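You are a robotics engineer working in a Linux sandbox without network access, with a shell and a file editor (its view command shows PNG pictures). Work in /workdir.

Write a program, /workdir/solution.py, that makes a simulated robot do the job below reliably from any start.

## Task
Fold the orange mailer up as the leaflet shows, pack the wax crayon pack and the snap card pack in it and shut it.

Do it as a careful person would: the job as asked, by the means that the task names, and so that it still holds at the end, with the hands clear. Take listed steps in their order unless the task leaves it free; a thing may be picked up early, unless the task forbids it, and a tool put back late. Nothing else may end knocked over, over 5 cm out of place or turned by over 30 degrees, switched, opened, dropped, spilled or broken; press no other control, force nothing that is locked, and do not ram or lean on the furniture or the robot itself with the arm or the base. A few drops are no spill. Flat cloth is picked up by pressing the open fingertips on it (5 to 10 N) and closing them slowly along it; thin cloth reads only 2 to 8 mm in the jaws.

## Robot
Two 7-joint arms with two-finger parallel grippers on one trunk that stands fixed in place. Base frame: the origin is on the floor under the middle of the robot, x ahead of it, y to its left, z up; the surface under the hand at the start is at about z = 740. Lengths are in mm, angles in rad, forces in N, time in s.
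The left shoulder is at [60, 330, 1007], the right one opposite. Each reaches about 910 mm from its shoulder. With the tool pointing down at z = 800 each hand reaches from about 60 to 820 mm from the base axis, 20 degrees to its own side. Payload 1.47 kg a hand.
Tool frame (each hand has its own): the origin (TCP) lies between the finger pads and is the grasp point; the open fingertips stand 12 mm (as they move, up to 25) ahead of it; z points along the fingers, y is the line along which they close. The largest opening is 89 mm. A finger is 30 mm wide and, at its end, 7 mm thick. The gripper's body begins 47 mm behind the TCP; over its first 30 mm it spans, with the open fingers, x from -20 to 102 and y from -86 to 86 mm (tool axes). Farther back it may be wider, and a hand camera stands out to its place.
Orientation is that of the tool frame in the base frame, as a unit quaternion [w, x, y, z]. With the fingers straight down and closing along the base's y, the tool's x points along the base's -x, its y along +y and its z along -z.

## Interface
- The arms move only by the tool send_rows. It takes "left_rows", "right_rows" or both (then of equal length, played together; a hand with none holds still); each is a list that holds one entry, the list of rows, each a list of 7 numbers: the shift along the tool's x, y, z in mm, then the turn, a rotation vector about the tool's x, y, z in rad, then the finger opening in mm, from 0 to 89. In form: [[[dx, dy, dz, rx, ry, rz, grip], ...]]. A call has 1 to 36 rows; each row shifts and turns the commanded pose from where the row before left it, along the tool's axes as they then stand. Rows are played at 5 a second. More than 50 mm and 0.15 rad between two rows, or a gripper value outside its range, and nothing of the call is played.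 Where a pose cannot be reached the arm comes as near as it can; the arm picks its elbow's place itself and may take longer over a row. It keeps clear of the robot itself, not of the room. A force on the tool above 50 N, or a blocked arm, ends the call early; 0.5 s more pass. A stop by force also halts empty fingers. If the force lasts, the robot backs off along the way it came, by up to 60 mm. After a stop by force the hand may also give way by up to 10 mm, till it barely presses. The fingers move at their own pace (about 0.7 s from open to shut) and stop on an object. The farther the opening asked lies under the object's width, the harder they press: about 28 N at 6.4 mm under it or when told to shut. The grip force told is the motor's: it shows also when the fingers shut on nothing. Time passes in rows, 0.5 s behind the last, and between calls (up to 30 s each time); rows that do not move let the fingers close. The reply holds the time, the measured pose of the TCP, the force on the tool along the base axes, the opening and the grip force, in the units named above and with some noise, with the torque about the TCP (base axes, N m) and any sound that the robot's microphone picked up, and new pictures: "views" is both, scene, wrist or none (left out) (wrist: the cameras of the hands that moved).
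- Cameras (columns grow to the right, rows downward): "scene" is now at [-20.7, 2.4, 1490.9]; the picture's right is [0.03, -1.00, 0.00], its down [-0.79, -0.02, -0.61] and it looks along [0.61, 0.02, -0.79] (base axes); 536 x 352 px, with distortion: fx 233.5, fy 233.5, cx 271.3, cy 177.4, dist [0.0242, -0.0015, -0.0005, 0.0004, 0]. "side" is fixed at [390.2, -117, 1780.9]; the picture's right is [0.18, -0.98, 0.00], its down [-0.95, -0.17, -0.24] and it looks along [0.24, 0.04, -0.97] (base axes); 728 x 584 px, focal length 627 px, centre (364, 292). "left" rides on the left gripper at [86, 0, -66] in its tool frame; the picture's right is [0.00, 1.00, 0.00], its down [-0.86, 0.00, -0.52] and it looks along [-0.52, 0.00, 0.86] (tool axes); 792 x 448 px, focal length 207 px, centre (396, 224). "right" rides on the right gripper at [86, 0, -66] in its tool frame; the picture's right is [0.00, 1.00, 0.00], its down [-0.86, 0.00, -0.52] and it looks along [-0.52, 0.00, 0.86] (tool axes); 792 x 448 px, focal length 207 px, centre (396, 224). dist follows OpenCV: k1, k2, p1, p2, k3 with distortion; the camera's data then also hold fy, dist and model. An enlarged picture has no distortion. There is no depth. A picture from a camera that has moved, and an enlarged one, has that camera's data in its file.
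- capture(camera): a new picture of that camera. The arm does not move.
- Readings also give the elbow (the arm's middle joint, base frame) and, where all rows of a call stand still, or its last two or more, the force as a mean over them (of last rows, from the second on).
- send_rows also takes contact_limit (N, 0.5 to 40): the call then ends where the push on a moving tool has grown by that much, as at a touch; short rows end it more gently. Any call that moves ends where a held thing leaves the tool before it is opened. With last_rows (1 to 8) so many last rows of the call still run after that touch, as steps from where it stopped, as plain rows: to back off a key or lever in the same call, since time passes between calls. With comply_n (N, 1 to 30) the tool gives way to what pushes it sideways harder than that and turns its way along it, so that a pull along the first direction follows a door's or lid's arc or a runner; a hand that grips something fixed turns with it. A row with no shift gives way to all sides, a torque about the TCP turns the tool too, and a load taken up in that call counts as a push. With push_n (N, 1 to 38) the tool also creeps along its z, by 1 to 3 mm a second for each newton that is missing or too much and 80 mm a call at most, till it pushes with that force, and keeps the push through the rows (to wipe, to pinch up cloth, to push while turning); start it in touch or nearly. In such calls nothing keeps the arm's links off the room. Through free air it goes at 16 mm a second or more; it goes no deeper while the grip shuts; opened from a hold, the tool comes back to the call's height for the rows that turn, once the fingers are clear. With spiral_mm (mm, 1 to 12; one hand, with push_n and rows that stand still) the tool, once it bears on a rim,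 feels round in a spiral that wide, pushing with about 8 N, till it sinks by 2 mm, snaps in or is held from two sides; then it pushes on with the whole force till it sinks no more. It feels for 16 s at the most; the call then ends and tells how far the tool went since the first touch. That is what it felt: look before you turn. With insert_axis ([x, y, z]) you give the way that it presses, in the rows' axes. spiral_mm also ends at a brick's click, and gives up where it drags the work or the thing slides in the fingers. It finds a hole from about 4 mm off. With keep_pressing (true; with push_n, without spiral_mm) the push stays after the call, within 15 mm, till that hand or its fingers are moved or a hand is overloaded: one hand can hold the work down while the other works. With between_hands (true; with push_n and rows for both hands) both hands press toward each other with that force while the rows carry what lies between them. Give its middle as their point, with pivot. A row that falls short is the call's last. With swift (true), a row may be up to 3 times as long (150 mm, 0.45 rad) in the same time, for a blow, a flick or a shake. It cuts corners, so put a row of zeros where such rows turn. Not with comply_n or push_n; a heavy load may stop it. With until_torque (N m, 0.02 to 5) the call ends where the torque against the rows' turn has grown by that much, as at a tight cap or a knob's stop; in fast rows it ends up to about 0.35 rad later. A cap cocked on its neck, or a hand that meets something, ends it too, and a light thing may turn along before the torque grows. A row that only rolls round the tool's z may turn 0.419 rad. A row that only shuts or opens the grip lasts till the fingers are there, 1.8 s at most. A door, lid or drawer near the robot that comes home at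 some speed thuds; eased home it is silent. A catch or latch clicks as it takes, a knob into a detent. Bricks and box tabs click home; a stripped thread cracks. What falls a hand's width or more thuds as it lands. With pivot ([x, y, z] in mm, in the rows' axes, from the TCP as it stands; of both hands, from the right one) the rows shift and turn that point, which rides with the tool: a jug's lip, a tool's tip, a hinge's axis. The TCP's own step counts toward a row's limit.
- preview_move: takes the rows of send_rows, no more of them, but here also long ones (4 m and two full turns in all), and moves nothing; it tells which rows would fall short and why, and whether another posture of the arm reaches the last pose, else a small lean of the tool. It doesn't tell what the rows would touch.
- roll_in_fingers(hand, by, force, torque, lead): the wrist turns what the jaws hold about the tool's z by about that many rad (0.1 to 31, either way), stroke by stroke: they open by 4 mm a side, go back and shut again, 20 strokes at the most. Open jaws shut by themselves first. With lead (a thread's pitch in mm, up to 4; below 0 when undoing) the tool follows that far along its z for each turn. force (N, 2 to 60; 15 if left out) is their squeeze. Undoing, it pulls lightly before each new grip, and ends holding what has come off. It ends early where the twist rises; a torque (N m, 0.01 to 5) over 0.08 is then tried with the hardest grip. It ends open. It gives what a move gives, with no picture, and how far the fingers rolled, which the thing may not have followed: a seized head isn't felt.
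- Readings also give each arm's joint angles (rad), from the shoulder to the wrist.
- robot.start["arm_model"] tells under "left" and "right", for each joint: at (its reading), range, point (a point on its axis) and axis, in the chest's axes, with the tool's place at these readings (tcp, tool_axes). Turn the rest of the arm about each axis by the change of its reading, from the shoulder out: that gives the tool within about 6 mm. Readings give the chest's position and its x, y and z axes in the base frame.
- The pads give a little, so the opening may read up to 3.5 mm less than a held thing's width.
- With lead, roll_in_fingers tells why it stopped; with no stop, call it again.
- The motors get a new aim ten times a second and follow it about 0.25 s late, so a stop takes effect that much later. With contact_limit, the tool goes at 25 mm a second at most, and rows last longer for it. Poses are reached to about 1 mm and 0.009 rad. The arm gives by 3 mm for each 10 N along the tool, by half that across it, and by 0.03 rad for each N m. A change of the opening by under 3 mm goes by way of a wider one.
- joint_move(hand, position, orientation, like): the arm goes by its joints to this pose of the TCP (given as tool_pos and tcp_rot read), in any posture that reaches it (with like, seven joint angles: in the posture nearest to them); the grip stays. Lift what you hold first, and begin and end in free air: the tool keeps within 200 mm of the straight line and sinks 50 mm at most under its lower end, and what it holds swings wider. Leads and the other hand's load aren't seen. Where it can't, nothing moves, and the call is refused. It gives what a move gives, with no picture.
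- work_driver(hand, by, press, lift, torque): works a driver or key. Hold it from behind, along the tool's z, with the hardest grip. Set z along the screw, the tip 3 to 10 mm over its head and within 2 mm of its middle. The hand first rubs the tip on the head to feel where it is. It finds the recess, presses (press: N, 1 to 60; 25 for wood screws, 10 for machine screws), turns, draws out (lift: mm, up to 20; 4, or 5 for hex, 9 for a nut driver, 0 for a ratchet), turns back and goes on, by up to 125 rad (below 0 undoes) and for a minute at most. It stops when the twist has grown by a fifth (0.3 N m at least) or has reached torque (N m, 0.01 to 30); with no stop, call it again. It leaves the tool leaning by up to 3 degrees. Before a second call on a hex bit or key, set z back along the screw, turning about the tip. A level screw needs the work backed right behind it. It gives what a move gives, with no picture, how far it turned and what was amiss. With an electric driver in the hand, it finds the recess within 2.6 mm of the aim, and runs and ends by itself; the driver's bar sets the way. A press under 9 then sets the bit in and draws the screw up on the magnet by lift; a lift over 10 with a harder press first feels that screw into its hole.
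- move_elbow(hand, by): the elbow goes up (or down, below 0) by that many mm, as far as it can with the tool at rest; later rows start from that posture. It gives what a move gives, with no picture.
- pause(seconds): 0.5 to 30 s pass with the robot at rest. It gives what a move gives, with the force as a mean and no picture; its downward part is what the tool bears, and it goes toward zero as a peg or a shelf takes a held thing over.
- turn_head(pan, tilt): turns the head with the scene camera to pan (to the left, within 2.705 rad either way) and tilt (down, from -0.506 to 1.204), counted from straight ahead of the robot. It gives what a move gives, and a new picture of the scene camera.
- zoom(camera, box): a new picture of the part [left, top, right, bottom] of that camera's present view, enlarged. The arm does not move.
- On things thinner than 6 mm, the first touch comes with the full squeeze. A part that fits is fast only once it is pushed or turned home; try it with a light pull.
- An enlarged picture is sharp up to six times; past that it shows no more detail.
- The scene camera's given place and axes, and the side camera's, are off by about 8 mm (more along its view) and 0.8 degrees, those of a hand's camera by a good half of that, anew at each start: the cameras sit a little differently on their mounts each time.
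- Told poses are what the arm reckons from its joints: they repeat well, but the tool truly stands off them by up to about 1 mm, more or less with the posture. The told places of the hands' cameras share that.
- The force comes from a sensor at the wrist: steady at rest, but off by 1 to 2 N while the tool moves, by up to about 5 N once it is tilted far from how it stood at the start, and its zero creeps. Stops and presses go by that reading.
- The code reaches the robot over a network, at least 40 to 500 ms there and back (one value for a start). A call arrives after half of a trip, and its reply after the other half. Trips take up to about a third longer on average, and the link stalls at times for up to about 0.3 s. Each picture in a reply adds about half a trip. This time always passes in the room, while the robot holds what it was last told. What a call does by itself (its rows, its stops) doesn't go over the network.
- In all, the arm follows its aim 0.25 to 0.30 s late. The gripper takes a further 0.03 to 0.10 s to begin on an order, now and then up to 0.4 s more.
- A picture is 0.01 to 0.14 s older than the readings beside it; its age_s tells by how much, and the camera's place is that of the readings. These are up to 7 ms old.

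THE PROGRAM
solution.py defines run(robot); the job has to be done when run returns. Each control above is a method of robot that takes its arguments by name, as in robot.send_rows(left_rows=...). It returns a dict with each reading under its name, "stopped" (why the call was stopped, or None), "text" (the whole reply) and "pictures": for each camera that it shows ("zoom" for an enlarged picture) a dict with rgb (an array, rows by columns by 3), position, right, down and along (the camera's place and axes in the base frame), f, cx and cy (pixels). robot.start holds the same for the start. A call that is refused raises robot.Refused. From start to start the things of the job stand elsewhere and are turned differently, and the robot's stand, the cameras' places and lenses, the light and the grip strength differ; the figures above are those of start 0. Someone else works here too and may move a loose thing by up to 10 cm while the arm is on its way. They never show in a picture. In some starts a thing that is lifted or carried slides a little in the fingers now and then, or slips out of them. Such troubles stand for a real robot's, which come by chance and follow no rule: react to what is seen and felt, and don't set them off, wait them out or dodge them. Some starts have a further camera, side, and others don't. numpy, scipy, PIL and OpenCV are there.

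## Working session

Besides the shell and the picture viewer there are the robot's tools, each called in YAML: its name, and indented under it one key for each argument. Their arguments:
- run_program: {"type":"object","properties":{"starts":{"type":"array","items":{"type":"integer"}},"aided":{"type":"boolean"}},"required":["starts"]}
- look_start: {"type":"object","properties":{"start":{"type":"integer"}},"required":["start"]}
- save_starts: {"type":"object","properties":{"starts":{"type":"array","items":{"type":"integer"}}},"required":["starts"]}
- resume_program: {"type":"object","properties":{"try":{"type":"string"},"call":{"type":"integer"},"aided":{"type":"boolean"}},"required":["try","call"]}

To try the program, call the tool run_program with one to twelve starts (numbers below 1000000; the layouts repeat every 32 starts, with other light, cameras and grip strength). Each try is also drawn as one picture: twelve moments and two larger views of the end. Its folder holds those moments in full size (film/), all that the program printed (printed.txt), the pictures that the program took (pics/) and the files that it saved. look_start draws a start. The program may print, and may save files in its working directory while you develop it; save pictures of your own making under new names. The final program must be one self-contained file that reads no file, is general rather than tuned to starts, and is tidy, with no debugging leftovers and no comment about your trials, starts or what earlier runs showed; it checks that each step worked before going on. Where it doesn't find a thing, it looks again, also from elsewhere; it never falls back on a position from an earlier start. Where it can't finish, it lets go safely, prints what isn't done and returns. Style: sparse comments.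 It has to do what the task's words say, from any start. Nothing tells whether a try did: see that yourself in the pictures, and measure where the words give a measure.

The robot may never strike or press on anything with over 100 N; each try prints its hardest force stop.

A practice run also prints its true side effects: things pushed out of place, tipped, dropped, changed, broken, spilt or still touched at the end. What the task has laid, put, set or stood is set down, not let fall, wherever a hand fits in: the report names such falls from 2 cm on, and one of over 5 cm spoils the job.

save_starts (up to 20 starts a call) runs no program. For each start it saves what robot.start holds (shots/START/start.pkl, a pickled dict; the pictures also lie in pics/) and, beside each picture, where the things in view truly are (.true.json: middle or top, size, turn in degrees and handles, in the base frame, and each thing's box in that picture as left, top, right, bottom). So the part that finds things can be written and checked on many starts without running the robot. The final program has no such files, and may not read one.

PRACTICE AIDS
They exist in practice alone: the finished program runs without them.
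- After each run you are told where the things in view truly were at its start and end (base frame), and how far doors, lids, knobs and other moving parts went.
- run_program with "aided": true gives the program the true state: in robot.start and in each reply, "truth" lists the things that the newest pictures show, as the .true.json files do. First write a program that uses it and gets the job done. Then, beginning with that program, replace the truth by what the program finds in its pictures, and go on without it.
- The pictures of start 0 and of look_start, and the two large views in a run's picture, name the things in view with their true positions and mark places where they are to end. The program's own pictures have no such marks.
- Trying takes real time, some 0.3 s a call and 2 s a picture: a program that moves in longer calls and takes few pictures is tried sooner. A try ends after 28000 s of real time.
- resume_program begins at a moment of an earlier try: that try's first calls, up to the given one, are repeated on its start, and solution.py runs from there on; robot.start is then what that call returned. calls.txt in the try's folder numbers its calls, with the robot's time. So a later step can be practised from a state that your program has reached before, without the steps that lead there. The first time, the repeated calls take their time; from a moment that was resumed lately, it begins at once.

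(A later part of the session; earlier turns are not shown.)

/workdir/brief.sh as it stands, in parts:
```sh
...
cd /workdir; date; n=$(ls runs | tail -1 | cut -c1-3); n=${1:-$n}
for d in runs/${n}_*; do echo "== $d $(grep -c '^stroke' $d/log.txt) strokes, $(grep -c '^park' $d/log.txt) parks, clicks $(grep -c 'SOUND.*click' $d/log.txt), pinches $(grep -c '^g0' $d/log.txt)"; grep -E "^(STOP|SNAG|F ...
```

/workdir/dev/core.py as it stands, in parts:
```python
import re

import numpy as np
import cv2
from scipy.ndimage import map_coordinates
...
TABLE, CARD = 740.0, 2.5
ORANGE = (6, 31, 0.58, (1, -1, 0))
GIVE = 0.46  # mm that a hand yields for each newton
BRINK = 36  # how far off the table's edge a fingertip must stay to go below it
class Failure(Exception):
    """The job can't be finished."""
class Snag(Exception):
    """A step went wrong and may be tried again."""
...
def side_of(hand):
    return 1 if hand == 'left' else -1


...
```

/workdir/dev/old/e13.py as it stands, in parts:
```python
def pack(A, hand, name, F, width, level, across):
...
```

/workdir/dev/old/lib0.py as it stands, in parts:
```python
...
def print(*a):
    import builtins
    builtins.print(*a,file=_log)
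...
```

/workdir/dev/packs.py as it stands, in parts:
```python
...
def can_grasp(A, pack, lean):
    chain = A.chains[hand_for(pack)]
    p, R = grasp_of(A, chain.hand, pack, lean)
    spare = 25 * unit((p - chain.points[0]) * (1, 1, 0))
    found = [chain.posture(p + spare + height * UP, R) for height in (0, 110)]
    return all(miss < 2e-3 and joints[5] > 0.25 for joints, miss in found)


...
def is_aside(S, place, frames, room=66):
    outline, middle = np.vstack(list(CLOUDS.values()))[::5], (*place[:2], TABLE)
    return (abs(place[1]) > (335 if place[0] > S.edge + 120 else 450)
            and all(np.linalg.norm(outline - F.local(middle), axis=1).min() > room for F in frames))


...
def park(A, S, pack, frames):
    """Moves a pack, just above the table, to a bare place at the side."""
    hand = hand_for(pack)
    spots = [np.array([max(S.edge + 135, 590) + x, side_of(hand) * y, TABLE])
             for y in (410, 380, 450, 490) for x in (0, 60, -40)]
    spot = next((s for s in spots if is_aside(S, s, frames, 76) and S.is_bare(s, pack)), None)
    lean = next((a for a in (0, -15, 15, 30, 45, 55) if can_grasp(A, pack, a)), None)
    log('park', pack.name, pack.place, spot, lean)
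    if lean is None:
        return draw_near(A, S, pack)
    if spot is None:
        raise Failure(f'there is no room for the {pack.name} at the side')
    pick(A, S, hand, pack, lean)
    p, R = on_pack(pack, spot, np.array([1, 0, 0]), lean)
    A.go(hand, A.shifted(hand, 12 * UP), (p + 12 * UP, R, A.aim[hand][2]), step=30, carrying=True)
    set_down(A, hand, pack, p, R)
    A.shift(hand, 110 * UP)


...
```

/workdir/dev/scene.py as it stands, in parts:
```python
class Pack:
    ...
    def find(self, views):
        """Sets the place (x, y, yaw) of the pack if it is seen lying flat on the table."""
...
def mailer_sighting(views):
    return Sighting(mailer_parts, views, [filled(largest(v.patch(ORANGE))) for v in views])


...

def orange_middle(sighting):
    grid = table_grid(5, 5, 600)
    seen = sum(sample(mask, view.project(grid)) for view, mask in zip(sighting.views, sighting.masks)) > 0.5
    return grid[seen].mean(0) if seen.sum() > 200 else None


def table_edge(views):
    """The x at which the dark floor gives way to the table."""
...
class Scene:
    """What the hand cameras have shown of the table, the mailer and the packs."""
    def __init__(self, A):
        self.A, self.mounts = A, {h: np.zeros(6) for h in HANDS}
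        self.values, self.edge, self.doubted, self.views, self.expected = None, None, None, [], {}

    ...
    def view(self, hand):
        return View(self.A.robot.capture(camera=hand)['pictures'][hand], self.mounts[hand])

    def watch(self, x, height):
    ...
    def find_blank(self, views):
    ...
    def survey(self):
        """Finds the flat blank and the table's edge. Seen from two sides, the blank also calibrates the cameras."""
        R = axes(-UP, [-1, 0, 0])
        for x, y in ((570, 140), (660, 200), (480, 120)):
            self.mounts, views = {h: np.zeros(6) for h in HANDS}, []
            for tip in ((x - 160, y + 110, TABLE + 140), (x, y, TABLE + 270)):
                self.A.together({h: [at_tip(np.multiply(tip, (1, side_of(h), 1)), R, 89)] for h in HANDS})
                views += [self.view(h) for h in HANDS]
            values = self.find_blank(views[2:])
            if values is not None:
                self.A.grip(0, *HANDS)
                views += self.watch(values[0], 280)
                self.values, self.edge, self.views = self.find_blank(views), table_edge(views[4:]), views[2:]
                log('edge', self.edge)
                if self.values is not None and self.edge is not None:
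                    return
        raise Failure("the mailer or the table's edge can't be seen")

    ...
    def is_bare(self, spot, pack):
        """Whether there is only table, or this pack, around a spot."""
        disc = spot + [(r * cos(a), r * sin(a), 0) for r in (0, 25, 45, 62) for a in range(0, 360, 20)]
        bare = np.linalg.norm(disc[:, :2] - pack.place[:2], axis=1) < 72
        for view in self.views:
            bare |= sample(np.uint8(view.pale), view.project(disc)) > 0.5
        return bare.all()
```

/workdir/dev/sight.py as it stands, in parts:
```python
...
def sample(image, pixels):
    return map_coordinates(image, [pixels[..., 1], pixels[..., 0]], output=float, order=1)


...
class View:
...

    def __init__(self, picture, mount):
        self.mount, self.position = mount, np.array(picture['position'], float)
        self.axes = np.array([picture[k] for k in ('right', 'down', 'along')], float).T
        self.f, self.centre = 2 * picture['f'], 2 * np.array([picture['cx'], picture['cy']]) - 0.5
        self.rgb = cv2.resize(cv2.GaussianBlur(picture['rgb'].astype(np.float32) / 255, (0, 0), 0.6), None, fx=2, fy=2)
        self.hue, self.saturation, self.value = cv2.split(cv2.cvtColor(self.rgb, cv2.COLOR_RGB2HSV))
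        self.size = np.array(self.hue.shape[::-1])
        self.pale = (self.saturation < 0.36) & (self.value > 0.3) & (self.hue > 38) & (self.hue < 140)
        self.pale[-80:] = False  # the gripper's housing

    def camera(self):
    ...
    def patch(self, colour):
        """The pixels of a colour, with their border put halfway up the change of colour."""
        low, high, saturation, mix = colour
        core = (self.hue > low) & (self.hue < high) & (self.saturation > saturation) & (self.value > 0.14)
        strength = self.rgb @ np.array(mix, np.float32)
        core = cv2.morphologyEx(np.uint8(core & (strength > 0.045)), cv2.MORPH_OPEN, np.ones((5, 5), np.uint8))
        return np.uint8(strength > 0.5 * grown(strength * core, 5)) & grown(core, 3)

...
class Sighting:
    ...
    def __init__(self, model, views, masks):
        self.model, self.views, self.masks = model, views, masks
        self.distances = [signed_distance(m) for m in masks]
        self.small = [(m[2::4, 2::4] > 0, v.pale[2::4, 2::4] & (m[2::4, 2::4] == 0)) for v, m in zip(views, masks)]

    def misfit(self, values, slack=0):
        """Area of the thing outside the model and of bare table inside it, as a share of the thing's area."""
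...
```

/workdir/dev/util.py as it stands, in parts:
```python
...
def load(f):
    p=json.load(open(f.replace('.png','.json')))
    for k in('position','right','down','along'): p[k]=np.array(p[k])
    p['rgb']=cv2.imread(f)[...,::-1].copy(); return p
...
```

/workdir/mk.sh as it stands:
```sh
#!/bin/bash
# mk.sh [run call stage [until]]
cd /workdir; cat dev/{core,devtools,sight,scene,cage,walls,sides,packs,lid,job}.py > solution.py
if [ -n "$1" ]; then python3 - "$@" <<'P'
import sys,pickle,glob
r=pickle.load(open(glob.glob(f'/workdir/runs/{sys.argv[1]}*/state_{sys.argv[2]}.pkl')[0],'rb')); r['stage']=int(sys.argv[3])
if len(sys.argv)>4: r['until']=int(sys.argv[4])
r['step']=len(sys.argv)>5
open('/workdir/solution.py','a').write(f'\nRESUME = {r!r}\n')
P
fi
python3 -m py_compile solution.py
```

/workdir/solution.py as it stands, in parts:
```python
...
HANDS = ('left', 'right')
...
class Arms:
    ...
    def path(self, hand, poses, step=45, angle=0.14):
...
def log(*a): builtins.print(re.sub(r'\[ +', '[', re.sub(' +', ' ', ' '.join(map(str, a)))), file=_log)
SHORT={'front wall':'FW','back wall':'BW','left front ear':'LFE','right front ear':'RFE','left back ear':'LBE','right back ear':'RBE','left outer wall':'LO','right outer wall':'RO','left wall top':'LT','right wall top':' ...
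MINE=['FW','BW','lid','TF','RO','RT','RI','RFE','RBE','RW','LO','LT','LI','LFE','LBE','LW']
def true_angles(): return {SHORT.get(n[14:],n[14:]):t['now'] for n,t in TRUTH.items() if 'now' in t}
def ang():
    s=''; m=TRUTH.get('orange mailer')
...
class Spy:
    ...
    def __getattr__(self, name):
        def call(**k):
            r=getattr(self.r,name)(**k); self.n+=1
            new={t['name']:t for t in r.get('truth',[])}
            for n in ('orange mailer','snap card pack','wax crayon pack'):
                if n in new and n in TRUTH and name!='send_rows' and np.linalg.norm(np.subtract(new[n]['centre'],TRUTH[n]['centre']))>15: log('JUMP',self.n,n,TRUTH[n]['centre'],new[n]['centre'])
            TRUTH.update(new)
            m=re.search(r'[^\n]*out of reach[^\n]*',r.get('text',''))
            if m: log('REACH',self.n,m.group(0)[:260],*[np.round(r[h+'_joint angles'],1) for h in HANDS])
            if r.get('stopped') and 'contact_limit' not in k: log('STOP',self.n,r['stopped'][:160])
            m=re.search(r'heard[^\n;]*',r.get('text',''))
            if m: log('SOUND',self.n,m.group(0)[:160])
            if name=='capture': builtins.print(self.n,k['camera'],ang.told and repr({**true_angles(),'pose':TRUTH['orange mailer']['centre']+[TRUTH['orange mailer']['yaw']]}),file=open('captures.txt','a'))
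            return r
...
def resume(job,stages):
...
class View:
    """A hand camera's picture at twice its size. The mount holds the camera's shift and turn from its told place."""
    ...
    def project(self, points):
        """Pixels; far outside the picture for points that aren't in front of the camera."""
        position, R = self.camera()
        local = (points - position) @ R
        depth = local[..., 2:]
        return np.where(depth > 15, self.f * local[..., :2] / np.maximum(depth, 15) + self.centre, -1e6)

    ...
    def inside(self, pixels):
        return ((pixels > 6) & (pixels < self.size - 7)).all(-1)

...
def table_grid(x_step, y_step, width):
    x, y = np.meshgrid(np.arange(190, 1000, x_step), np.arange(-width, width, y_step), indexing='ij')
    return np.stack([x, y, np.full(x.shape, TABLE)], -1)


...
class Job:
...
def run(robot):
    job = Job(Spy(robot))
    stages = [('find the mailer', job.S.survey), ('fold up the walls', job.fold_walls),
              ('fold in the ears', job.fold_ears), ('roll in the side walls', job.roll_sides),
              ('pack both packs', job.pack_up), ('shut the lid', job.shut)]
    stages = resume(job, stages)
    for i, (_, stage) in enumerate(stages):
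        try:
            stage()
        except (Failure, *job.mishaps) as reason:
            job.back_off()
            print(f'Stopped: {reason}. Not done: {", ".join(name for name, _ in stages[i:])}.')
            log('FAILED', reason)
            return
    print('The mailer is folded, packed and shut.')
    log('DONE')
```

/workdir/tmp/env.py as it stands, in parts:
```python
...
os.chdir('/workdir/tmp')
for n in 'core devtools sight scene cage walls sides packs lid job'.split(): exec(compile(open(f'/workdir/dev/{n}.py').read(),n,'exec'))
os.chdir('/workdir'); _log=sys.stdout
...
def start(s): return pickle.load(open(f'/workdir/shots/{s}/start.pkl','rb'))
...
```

View /workdir/tmp/a.png

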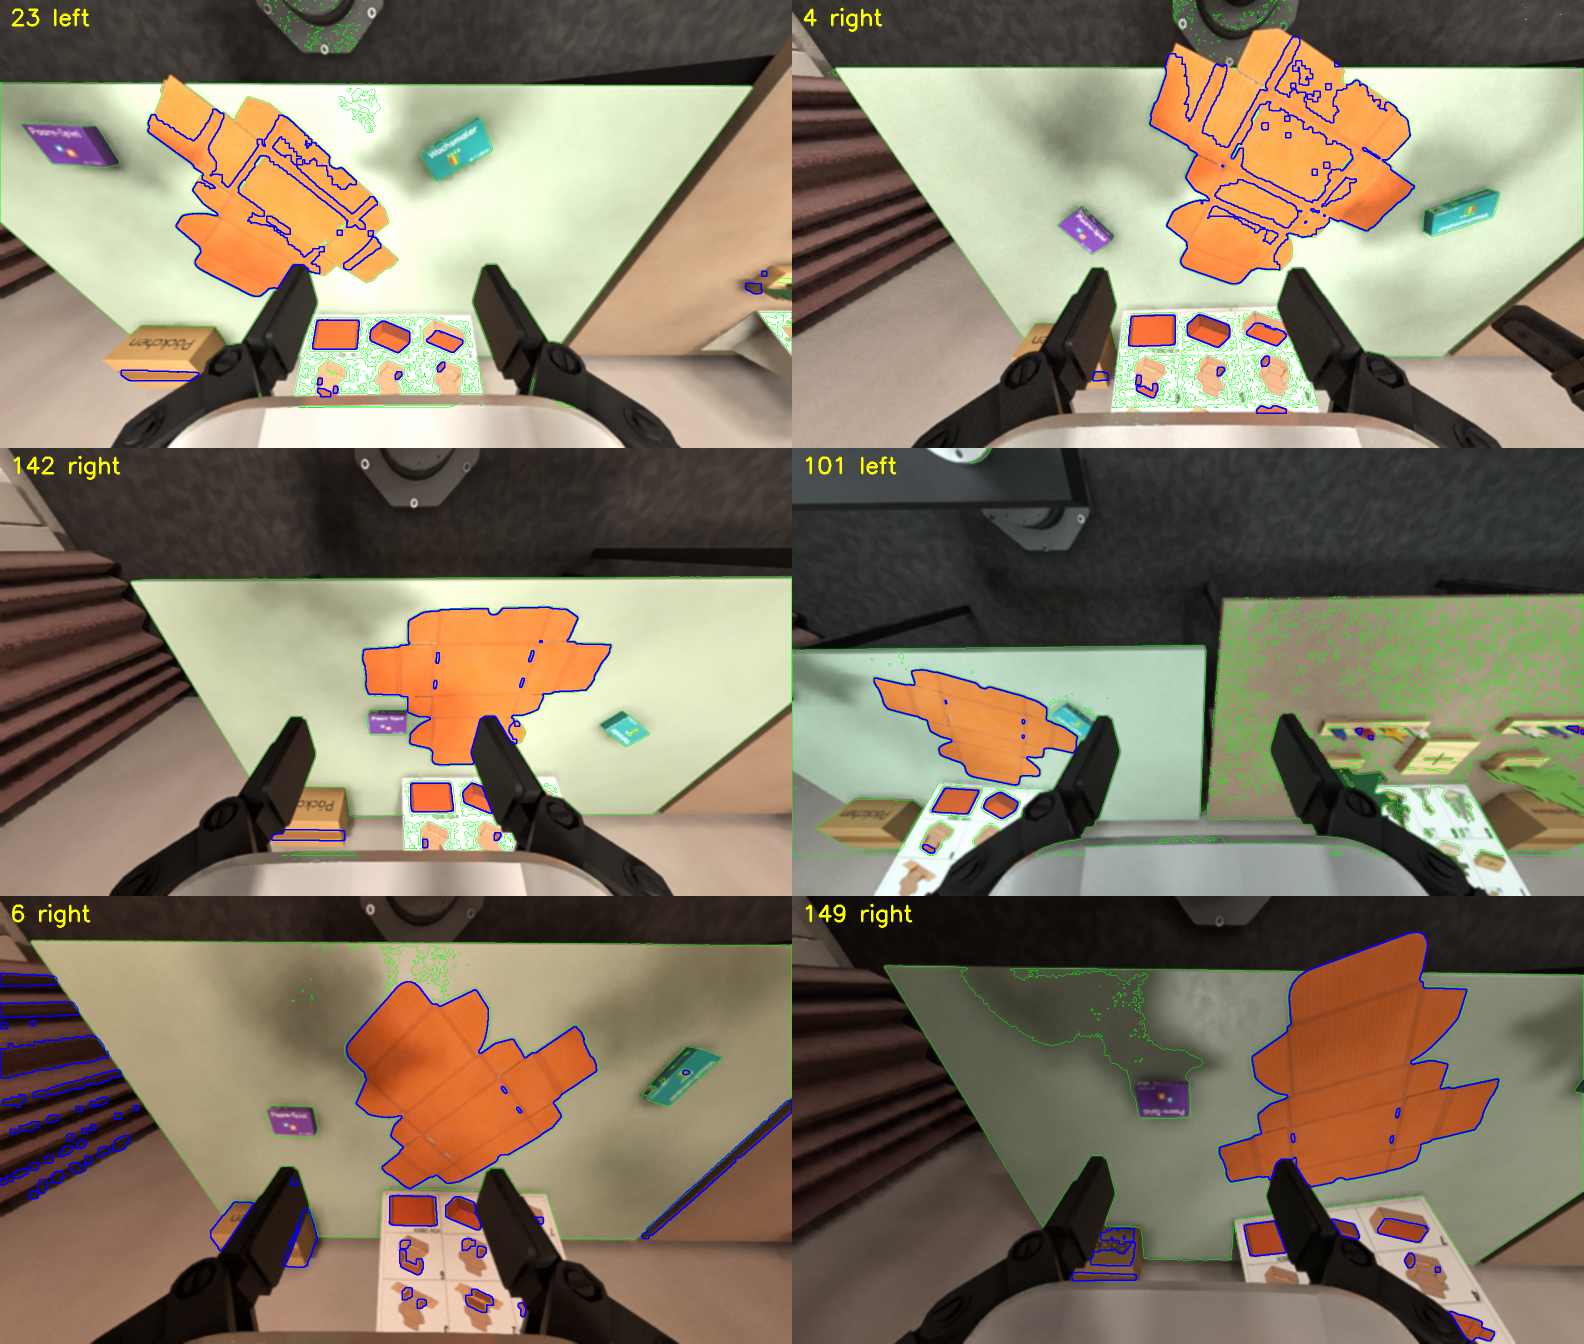

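```bash
cd /workdir && cat > tmp/t4.py <<'P'
import sys,pickle,numpy as np,os,json,glob
sys.path.insert(0,'/workdir'); sys.path.insert(0,'/workdir/dev'); os.chdir('/workdir/tmp')
from solution import *
from util import load
np.set_printoptions(precision=3,suppress=True,linewidth=200)
def tint(v):
    grid=table_grid(10,10,500)[33:62].reshape(-1,3); px=v.project(grid); px=np.int32(px[v.inside(px)]); rgb=v.rgb[px[:,1],px[:,0]]
    top,low=rgb.max(1),rgb.min(1); rgb=rgb[(low>0.6*top)&(top>0.25)&(top<0.95)]
    return np.r_[np.median(rgb/rgb.mean(1,keepdims=True),0),np.median(rgb.mean(1)),len(rgb)] if len(rgb)>200 else np.full(5,np.nan)
for d in ['053_start23','067_start33','067_start57','067_start36']+[os.path.basename(x) for x in glob.glob('/workdir/runs/049_start6')]:
    for h in HANDS:
        fs=sorted(glob.glob(f'/workdir/runs/{d}/pics/*_{h}.png'))
        T=np.array([tint(View(load(f),np.zeros(6))) for f in fs[:2]+fs[2::3]])
        print(d,h,len(T),'start',T[0],'first',T[1],'mean',np.nanmean(T,0)[:4],'sd',np.nanstd(T,0)[:4])
al=[]
for d in glob.glob('/workdir/shots/*'):
    s=pickle.load(open(d+'/start.pkl','rb'))
    al+=[tint(View(s['pictures'][h],np.zeros(6))) for h in HANDS]
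print(np.nanpercentile(al,[0,3,50,97,100],axis=0), np.isnan(al).any(1).sum())
P
python3 tmp/t4.py
```

```text
053_start23 left 15 start [   1.019    1.073    0.907    0.85  1023.   ] first [  1.024   1.073   0.904   0.827 528.   ] mean [1.028 1.073 0.898 0.739] sd [0.01  0.002 0.011 0.077]
053_start23 right 15 start [   1.061    1.067    0.872    0.696 1836.   ] first [   1.065    1.066    0.87     0.72  1514.   ] mean [1.063 1.064 0.873 0.691] sd [0.004 0.003 0.005 0.063]
067_start33 left 3 start [   0.98     1.073    0.949    0.609 1234.   ] first [   0.98     1.073    0.948    0.61  1428.   ] mean [0.98  1.074 0.947 0.587] sd [0.001 0.002 0.003 0.031]
067_start33 right 4 start [   0.988    1.073    0.941    0.556 1111.   ] first [   0.986    1.071    0.943    0.629 1401.   ] mean [0.988 1.073 0.939 0.585] sd [0.001 0.001 0.002 0.027]
067_start57 left 5 start [   1.039    1.075    0.887    0.56  1816.   ] first [   1.041    1.073    0.887    0.569 1488.   ] mean [1.039 1.074 0.888 0.556] sd [0.002 0.002 0.004 0.03 ]
067_start57 right 9 start [   1.022    1.085    0.893    0.537 1734.   ] first [   1.025    1.081    0.894    0.582 1520.   ] mean [1.024 1.08  0.896 0.554] sd [0.002 0.003 0.003 0.033]
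067_start36 left 14 start [   1.029    1.062    0.91     0.637 2228.   ] first [   1.03     1.06     0.909    0.667 1708.   ] mean [1.03  1.059 0.911 0.691] sd [0.003 0.004 0.002 0.056]
067_start36 right 12 start [   0.995    1.064    0.941    0.603 2122.   ] first [   0.997    1.062    0.941    0.647 1798.   ] mean [0.995 1.063 0.943 0.612] sd [0.003 0.002 0.002 0.038]
049_start6 left 13 start [   1.084    1.056    0.86     0.614 1964.   ] first [   1.088    1.055    0.857    0.633 1514.   ] mean [1.088 1.056 0.856 0.565] sd [0.004 0.002 0.004 0.039]
049_start6 right 14 start [   1.129    1.045    0.826    0.58  1930.   ] first [   1.134    1.043    0.824    0.571 1545.   ] mean [1.131 1.043 0.826 0.566] sd [0.007 0.002 0.007 0.037]
[[   0.935    1.045    0.826    0.454  935.   ]
 [   0.983    1.056    0.855    0.497 1115.96 ]
 [   1.026    1.074    0.902    0.619 1818.   ]
 [   1.082    1.091    0.945    0.766 2158.02 ]
 [   1.129    1.094    0.973    0.85  2229.   ]] 0
```

```bash
cd /workdir && cp solution.py tmp/old_solution.py && python3 - <<'P'
p='dev/sight.py'; s=open(p).read()
s=s.replace("""    def __init__(self, picture, mount):
""","""    def __init__(self, picture, mount, gains=1):
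""")
s=s.replace("""        self.rgb = cv2.resize(cv2.GaussianBlur(picture['rgb'].astype(np.float32) / 255, (0, 0), 0.6), None, fx=2, fy=2)
""","""        raw = cv2.resize(cv2.GaussianBlur(picture['rgb'].astype(np.float32) / 255, (0, 0), 0.6), None, fx=2, fy=2)
        self.rgb, self.blown = raw * np.float32(gains), raw[..., 0] > 0.96
""")
s=s.replace("""        self.pale = (self.saturation < 0.36) & (self.value > 0.3) & (self.hue > 38) & (self.hue < 140)
        self.pale[-80:] = False  # the gripper's housing
""","""        self.plain = (self.saturation < 0.36) & (self.value > 0.15) & (self.hue > 38) & (self.hue < 220)
        self.plain[-80:] = False  # the gripper's housing
        self.pale = self.plain & (self.value > 0.3) & (self.hue < 140)
""")
s=s.replace("""        core = (self.hue > low) & (self.hue < high) & (self.saturation > saturation) & (self.value > 0.14)
""","""        core = (self.hue > low) & (self.hue < high + 14 * self.blown)  # overexposed orange turns yellow
        core &= (self.saturation > saturation) & (self.value > 0.14)
""")
open(p,'w').write(s)
p='dev/scene.py'; s=open(p).read()
s=s.replace("""def orange_middle(""","""def colour_gains(view):
    \"\"\"The gains that undo a camera's colour cast, judged by the table.\"\"\"
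    pixels = view.project(table_grid(10, 10, 500)[33:62])
    rgb = view.rgb[tuple(np.int32(pixels[view.inside(pixels)]).T[::-1])]
    rgb = rgb[(rgb.min(1) > 0.6 * rgb.max(1)) & (rgb.max(1) > 0.25) & (rgb.max(1) < 0.95)]
    return TABLE_TINT / np.median(rgb, 0) if len(rgb) > 100 else 1


def orange_middle(""")
s=s.replace("self.A, self.mounts = A, {h: np.zeros(6) for h in HANDS}","self.A, self.mounts, self.gains = A, {h: np.zeros(6) for h in HANDS}, {}")
s=s.replace("""        return View(self.A.robot.capture(camera=hand)['pictures'][hand], self.mounts[hand])
""","""        picture = self.A.robot.capture(camera=hand)['pictures'][hand]
        if hand not in self.gains:
            self.gains[hand] = colour_gains(View(picture, self.mounts[hand]))
        return View(picture, self.mounts[hand], self.gains[hand])
""")
s=s.replace("self.mounts, views = {h: np.zeros(6) for h in HANDS}, []","self.mounts, self.gains, views = {h: np.zeros(6) for h in HANDS}, {}, []")
s=s.replace("""            bare |= sample(np.uint8(view.pale), view.project(disc)) > 0.5
        return bare.all()""","""            bare |= sample(np.uint8(view.plain), view.project(disc)) > 0.5
        return bare.mean() > 0.95""")
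open(p,'w').write(s)
p='dev/core.py'; s=open(p).read()
s=s.replace("""ORANGE = (6, 31, 0.58, (1, -1, 0))
""","""TABLE_TINT = np.array([0.636, 0.666, 0.559])
ORANGE = (6, 31, 0.58, (1, -1, 0))  # least and most hue, least saturation, and the mix of R, G, B that shows it best
""")
open(p,'w').write(s)
p='dev/packs.py'; s=open(p).read()
s=s.replace("max(S.edge + 135, 590) + x","max(S.edge + 135, 605) + x").replace("for x in (0, 60, -40)]","for x in (0, 60)]")
open(p,'w').write(s)
P
./mk.sh; cat > tmp/t5.py <<'P'
import sys,pickle,numpy as np,os,json,glob
sys.path.insert(0,'/workdir'); sys.path.insert(0,'/workdir/dev'); os.chdir('/workdir/tmp')
import old_solution as O
from solution import *
from util import load
np.set_printoptions(precision=3,suppress=True,linewidth=200)
EDGE={**{i:360 for i in range(32)},**{i:310 for i in (3,4,6,12,18,26,28,29)},**{i:410 for i in (5,7,8,13,14,15,17,21,27)},24:510}
packs=[Pack('snap card pack', (82, 56, 19), (255, 315, 0.27, (0.5, -1, 0.5)), 15),Pack('wax crayon pack', (95, 52, 18), (138, 200, 0.27, (-1, 0.5, 0.5)), 0)]
for d in sorted(glob.glob('/workdir/runs/049_*')+glob.glob('/workdir/runs/053_*')+glob.glob('/workdir/runs/067_*'))[int(sys.argv[1])::2]:
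    n=int(d.split('start')[1]); fs=[f for f in sorted(glob.glob(d+'/pics/*.png')) if '/000_' not in f][:6]
    pics=[load(f) for f in fs]; hs=[f.split('_')[-1][:-4] for f in fs]
    S=Scene(None); S.gains={h:colour_gains(View(p,np.zeros(6))) for h,p in zip(hs[:2],pics)}
    views=[View(p,S.mounts[h],S.gains[h]) for h,p in zip(hs,pics)]
    S.find_blank(views[2:4]); v=S.find_blank(views); S.views=views[2:]; e=table_edge(views[4:])
    mis=mailer_sighting(views).misfit(v,1) if v is not None else -1
    old=[l for l in open(d+'/log.txt') if 'blank' in l][1].split('] ')[:2]
    out=''
    for p in packs:
        ok=p.find(S.views); sd=np.sign(p.place[1])
        out+=' %s %s'%(np.round(p.place).astype(int) if ok else None,''.join('Y' if S.is_bare(np.array([max(e+135,605)+x,sd*y,TABLE]),p) else '-' for y in (410,380,450,490) for x in (0,60)))
    print(n,np.round(v[:3],1),'%.3f'%mis,'old',old[0][7:],old[1][:5],'edge',e-EDGE[n%32],out,flush=True)
P
(python3 tmp/t5.py 0 > tmp/o0.txt 2>&1 & python3 tmp/t5.py 1 > tmp/o1.txt 2>&1; wait); cat tmp/o0.txt tmp/o1.txt
```

```text
10 [512.6 151.1 226.2] 0.000 old [512.6 151.1 226.2 0.001 edge -1.0  [ 721 -203  -22] YYYYYYYY [491 381  28] YYYYYYYY
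2 [553.   83.8 276.5] 0.001 old [553. 83.9 276.5 0.001 edge 0.5  [ 475 -290   25] YYYYYYYY [681 289  33] YYYYYYYY
6 [605.9  72.9 134. ] 0.000 old [606. 72.8 134.  0.000 edge 2.0  [ 593 -296   91] YYYYYYYY [497 411 -16] YYYYYYYY
8 [561.6 184.9 285.5] 0.001 old [561.6 184.9 285.5 0.000 edge 1.0  [ 648 -165   88] YYYY---- [554 503  14] YY--YYYY
13 [564.8 192.3 284.2] 0.000 old [564.8 192.3 284.1 0.001 edge 0.0  [ 550 -204   64] YYYY---- [578 509  35] -Y--YYYY
18 [538.9  10.  213.6] 0.000 old [538.9 10.1 213.6 0.000 edge 2.0  [ 558 -322  -46] YYYYYYYY [542 314  39] YYYYYYYY
22 [594.9  58.   50.8] 0.000 old [594.8 58.1 50.8 0.000 edge -2.0  [ 448 -220   14] YYYYYYYY [623 410  68] YYYYYYYY
26 [491.   79.1 302.2] 0.001 old [491. 79.1 302.2 0.001 edge 0.0  [ 570 -271   39] YYYYYYYY [495 383 -75] YYYYYYYY
28 [450.8  -1.5 237.5] 0.001 old [450.8 -1.5 237.5 0.001 edge -2.0  [ 641 -268   90] YYYYYYYY [398 269  -2] YYYYYYYY
30 [511.2 -43.3 287.7] 0.001 old [511.2 -43.3 287.7 0.001 edge 2.0  [ 478 -407   92] YYYYYYYY [492 312 -16] YYYYYYYY
32 [546.1  39.3 251.8] 0.001 old [546.1 39.3 251.8 0.001 edge -1.0  [ 697 -406   -4] YYYYYYYY [613 294 -17] YYYYYYYY
35 [601.4  76.4  70.4] 0.000 old [601.4 76.4 70.4 0.000 edge 0.0  [ 508 -318    8] YYYYYYYY [542 352  36] YYYYYYYY
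44 [455.3   8.9 264.3] 0.001 old [455.2 9. 264.3 0.001 edge 1.0  [ 595 -277  -37] YYYYYYYY [595 226  12] YYYYYYYY
47 [554.4  32.5 260.1] 0.001 old [554.4 32.5 260.1 0.001 edge -2.0  [ 693 -277  -17] YYYYYYYY [734 241  66] YYYYYYYY
52 [575.2 118.4  31.8] 0.000 old [575.2 118.5 31.9 0.000 edge -1.0  [ 575 -234   28] YYYYYYYY [664 315   6] YY-YYYYY
56 [677.4 115.4  91.5] 0.000 old [677.4 115.3 91.5 0.000 edge 1.0  [ 846 -156   58] YYYY---- [715 483  83] YY--YYYY
11 [506.   66.5 313.1] 0.000 old [505.9 66.5 313.1 0.000 edge 1.0  [ 460 -173   36] YYYYYY-Y [509 450  50] YYYYYYYY
5 [598.6 114.6 247.2] 0.000 old [598.6 114.5 247.2 0.000 edge 0.0  [ 483 -334   57] YYYYYYYY [597 344  34] YYYYYYYY
7 [581.2 -13.1 297.8] 0.000 old [581.2 -13.1 297.8 0.000 edge 1.0  [ 554 -338   59] YYYYYYYY [630 405 -23] YYYYYYYY
9 [517.4 -18.8 262.5] 0.001 old [517.4 -18.8 262.5 0.001 edge -1.0  [ 637 -317  -40] YYYYYYYY [570 343  34] YYYYYYYY
17 [564.   17.3 251.5] 0.000 old [564. 17.2 251.5 0.001 edge 0.0  [ 652 -252    4] YYYYYYYY [660 354  48] YYYYYYYY
19 [569.2  40.  149.3] 0.000 old [569.3 39.9 149.3 0.000 edge -2.0  [ 594 -313   69] YYYYYY-- [509 395  75] YYYYYYYY
23 [549.1  82.2 223.3] 0.001 old [547.7 82.5 223.6 0.003 edge 1.0  [ 439 -225   87] YYYY---- [448 362 -60] YYYYYYYY
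27 [555.5  50.7 301.9] 0.000 old [555.5 50.8 301.9 0.000 edge 2.0  [ 679 -401  -20] YYYYYYYY [566 298 -73] YYYYYYYY
29 [600.3  85.2 116.3] 0.000 old [600.3 85.2 116.2 0.000 edge -2.0  [ 538 -213    2] YYYYYYYY [586 371  12] YYYYYYYY
31 [605.3  82.5 329.5] 0.000 old [605.2 82.5 329.5 0.000 edge 2.0  [ 513 -202  -20] YYYYYYYY [541 411  -3] YYY-YYYY
33 [547.3  22.2 298.3] 0.000 old [547.3 22.2 298.3 0.001 edge -1.0  [ 658 -327   87] YYYYYYYY [678 300  49] YYYYYYYY
36 [425.9  -1.4 245. ] 0.001 old [425.9 -1.4 245.  0.001 edge 1.0  [ 560 -360   35] YYYYYYYY [523 321 -63] YYYYYYYY
46 [572.2  84.2 270.6] 0.001 old [572.2 84.2 270.6 0.001 edge 0.0  [697 -98 -89] YYYY---- [726 438  54] YYYYYYYY
48 [456.7 112.  264.1] 0.000 old [456.8 112. 264.1 0.000 edge 2.0  [ 571 -371  -21] YYYYYYYY [617 382  65] YYYYYYYY
53 [662.6 181.6 109.1] 0.000 old [662.6 181.7 109.1 0.000 edge 1.0  [ 586 -147  -88] YYYY---- [509 525  19] -----YYY
57 [544.5  32.6 272.4] 0.001 old [544.5 32.6 272.4 0.001 edge 0.0  [ 603 -294  -69] YYYYYYYY [611 442   1] YYYYYYYY
```

```bash
cd /workdir && grep -h "JUMP" runs/04[5-9]*/log.txt runs/05*/log.txt runs/067*/log.txt | awk '{print $3,$4,$5}' | sed 's/\[.*//' | sort | uniq -c; grep "JUMP.*mailer" runs/04[5-9]*/log.txt runs/05*/log.txt runs/067*/log.txt | cut -c1-150 | head; python3 - <<'P'
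p='/workdir/dev/packs.py'; s=open(p).read()
old=s[s.index("    spots = [np.array([max(S.edge + 135"):s.index("    lean = next((a for a in (0, -15")]
new='''
    def suits(spot):
        moved = copy(pack)
        moved.place = *spot[:2], 0
        return is_aside(S, spot, frames, 76) and S.is_bare(spot, pack) and can_grasp(A, moved, pack.lean)
    spot = next(filter(suits, [np.array([max(S.edge + 135, 605) + x, side_of(hand) * y, TABLE])
                               for y in (410, 380, 450, 490, 540, 590) for x in (0, 60, 110, -60)]), None)
'''
s=s.replace(old,new)
s=s.replace("raise Failure(f'there is no room for","raise Snag(f'there is no room for")
open(p,'w').write(s)
p='/workdir/dev/core.py'; s=open(p).read()
s=s.replace("import re\n\n","import re\nfrom copy import copy\n\n",1)
open(p,'w').write(s)
P
sed -n '/^def park/,/^def seat_in/p' dev/packs.py; ./mk.sh
```

```text
      1 snap card pack
      1 wax crayon pack
def park(A, S, pack, frames):
    """Moves a pack, just above the table, to a bare place at the side."""
    hand = hand_for(pack)

    def suits(spot):
        moved = copy(pack)
        moved.place = *spot[:2], 0
        return is_aside(S, spot, frames, 76) and S.is_bare(spot, pack) and can_grasp(A, moved, pack.lean)
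    spot = next(filter(suits, [np.array([max(S.edge + 135, 605) + x, side_of(hand) * y, TABLE])
                               for y in (410, 380, 450, 490, 540, 590) for x in (0, 60, 110, -60)]), None)
    lean = next((a for a in (0, -15, 15, 30, 45, 55) if can_grasp(A, pack, a)), None)
    log('park', pack.name, pack.place, spot, lean)
    if lean is None:
        return draw_near(A, S, pack)
    if spot is None:
        raise Snag(f'there is no room for the {pack.name} at the side')
    pick(A, S, hand, pack, lean)
    p, R = on_pack(pack, spot, np.array([1, 0, 0]), lean)
    A.go(hand, A.shifted(hand, 12 * UP), (p + 12 * UP, R, A.aim[hand][2]), step=30, carrying=True)
    set_down(A, hand, pack, p, R)
    A.shift(hand, 110 * UP)


def seat_in_hand(A, S, hand, pack):
```

```bash
cd /workdir && cat > final.py <<'P'
import ast,re
HEAD='''"""Folds the mailer, packs the snap cards and the crayons in it and shuts it.

Each step slides the mailer to where it is needed, acts, and is then checked with the two hand cameras by fitting
a hinged model of the blank to the pictures. Lengths are in mm, the mailer's angles in degrees.
"""
'''
TITLES=dict(core=None,sight='Seeing',scene=None,cage='Sliding the mailer',walls='Front and back walls',sides='Ears and side walls',packs='Packs',lid='Lid',job='The job')
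parts=[]
for n,t in TITLES.items():
    s=open(f'dev/{n}.py').read().strip('\n')
    parts.append((f'# {t}\n\n' if t else '')+s)
src='\n\n\n'.join(parts)+'\n'
src=src.replace('Job(Spy(robot))','Job(robot)').replace('    stages = resume(job, stages)\n','')
drop=set()
for node in ast.walk(ast.parse(src)):
    if isinstance(node,ast.Expr) and isinstance(node.value,ast.Call) and getattr(node.value.func,'id','') in('log','st','mark','report'):
        drop|=set(range(node.lineno,node.end_lineno+1))
src=HEAD+''.join(l for i,l in enumerate(src.splitlines(True),1) if i not in drop)
open('solution.py','w').write(src)
tree=ast.parse(src)
loads={n.id for n in ast.walk(tree) if isinstance(n,ast.Name) and isinstance(n.ctx,ast.Load)}|{n.attr for n in ast.walk(tree) if isinstance(n,ast.Attribute) and isinstance(n.ctx,ast.Load)}
import builtins
defined=set(dir(builtins))
for n in ast.walk(tree):
    if isinstance(n,(ast.FunctionDef,ast.ClassDef)):
        defined.add(n.name)
        if n.name not in loads and not n.name.startswith('__') and n.name!='run': print('unused def',n.name)
    if isinstance(n,ast.FunctionDef):
        l={x.id for x in ast.walk(n) if isinstance(x,ast.Name) and isinstance(x.ctx,ast.Load)}
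        for x in [x.id for x in ast.walk(n) if isinstance(x,ast.Name) and isinstance(x.ctx,ast.Store)]+[a.arg for a in n.args.args]:
            if x not in l and x not in('_','self'): print('unused',x,'in',n.name)
    if isinstance(n,ast.Name) and isinstance(n.ctx,ast.Store): defined.add(n.id); n.id in loads or n.id=='_' or print('never read',n.id)
    if isinstance(n,ast.Attribute) and isinstance(n.ctx,ast.Store) and n.attr not in loads: print('attr never read',n.attr)
    if isinstance(n,ast.arg): defined.add(n.arg)
    if isinstance(n,ast.ExceptHandler): defined.add(n.name)
    if isinstance(n,ast.alias): defined.add(n.asname or n.name); (n.asname or n.name) in loads or print('unused import',n.name)
print('undefined',{n.id for n in ast.walk(tree) if isinstance(n,ast.Name)}-defined)
print(len(src.splitlines()),'lines; long:',[i for i,l in enumerate(src.splitlines(),1) if len(l)>120])
P
python3 final.py; ./mk.sh
```

```text
unused S in draw_near
unused grip in path
undefined set()
1423 lines; long: [923, 1263]
```

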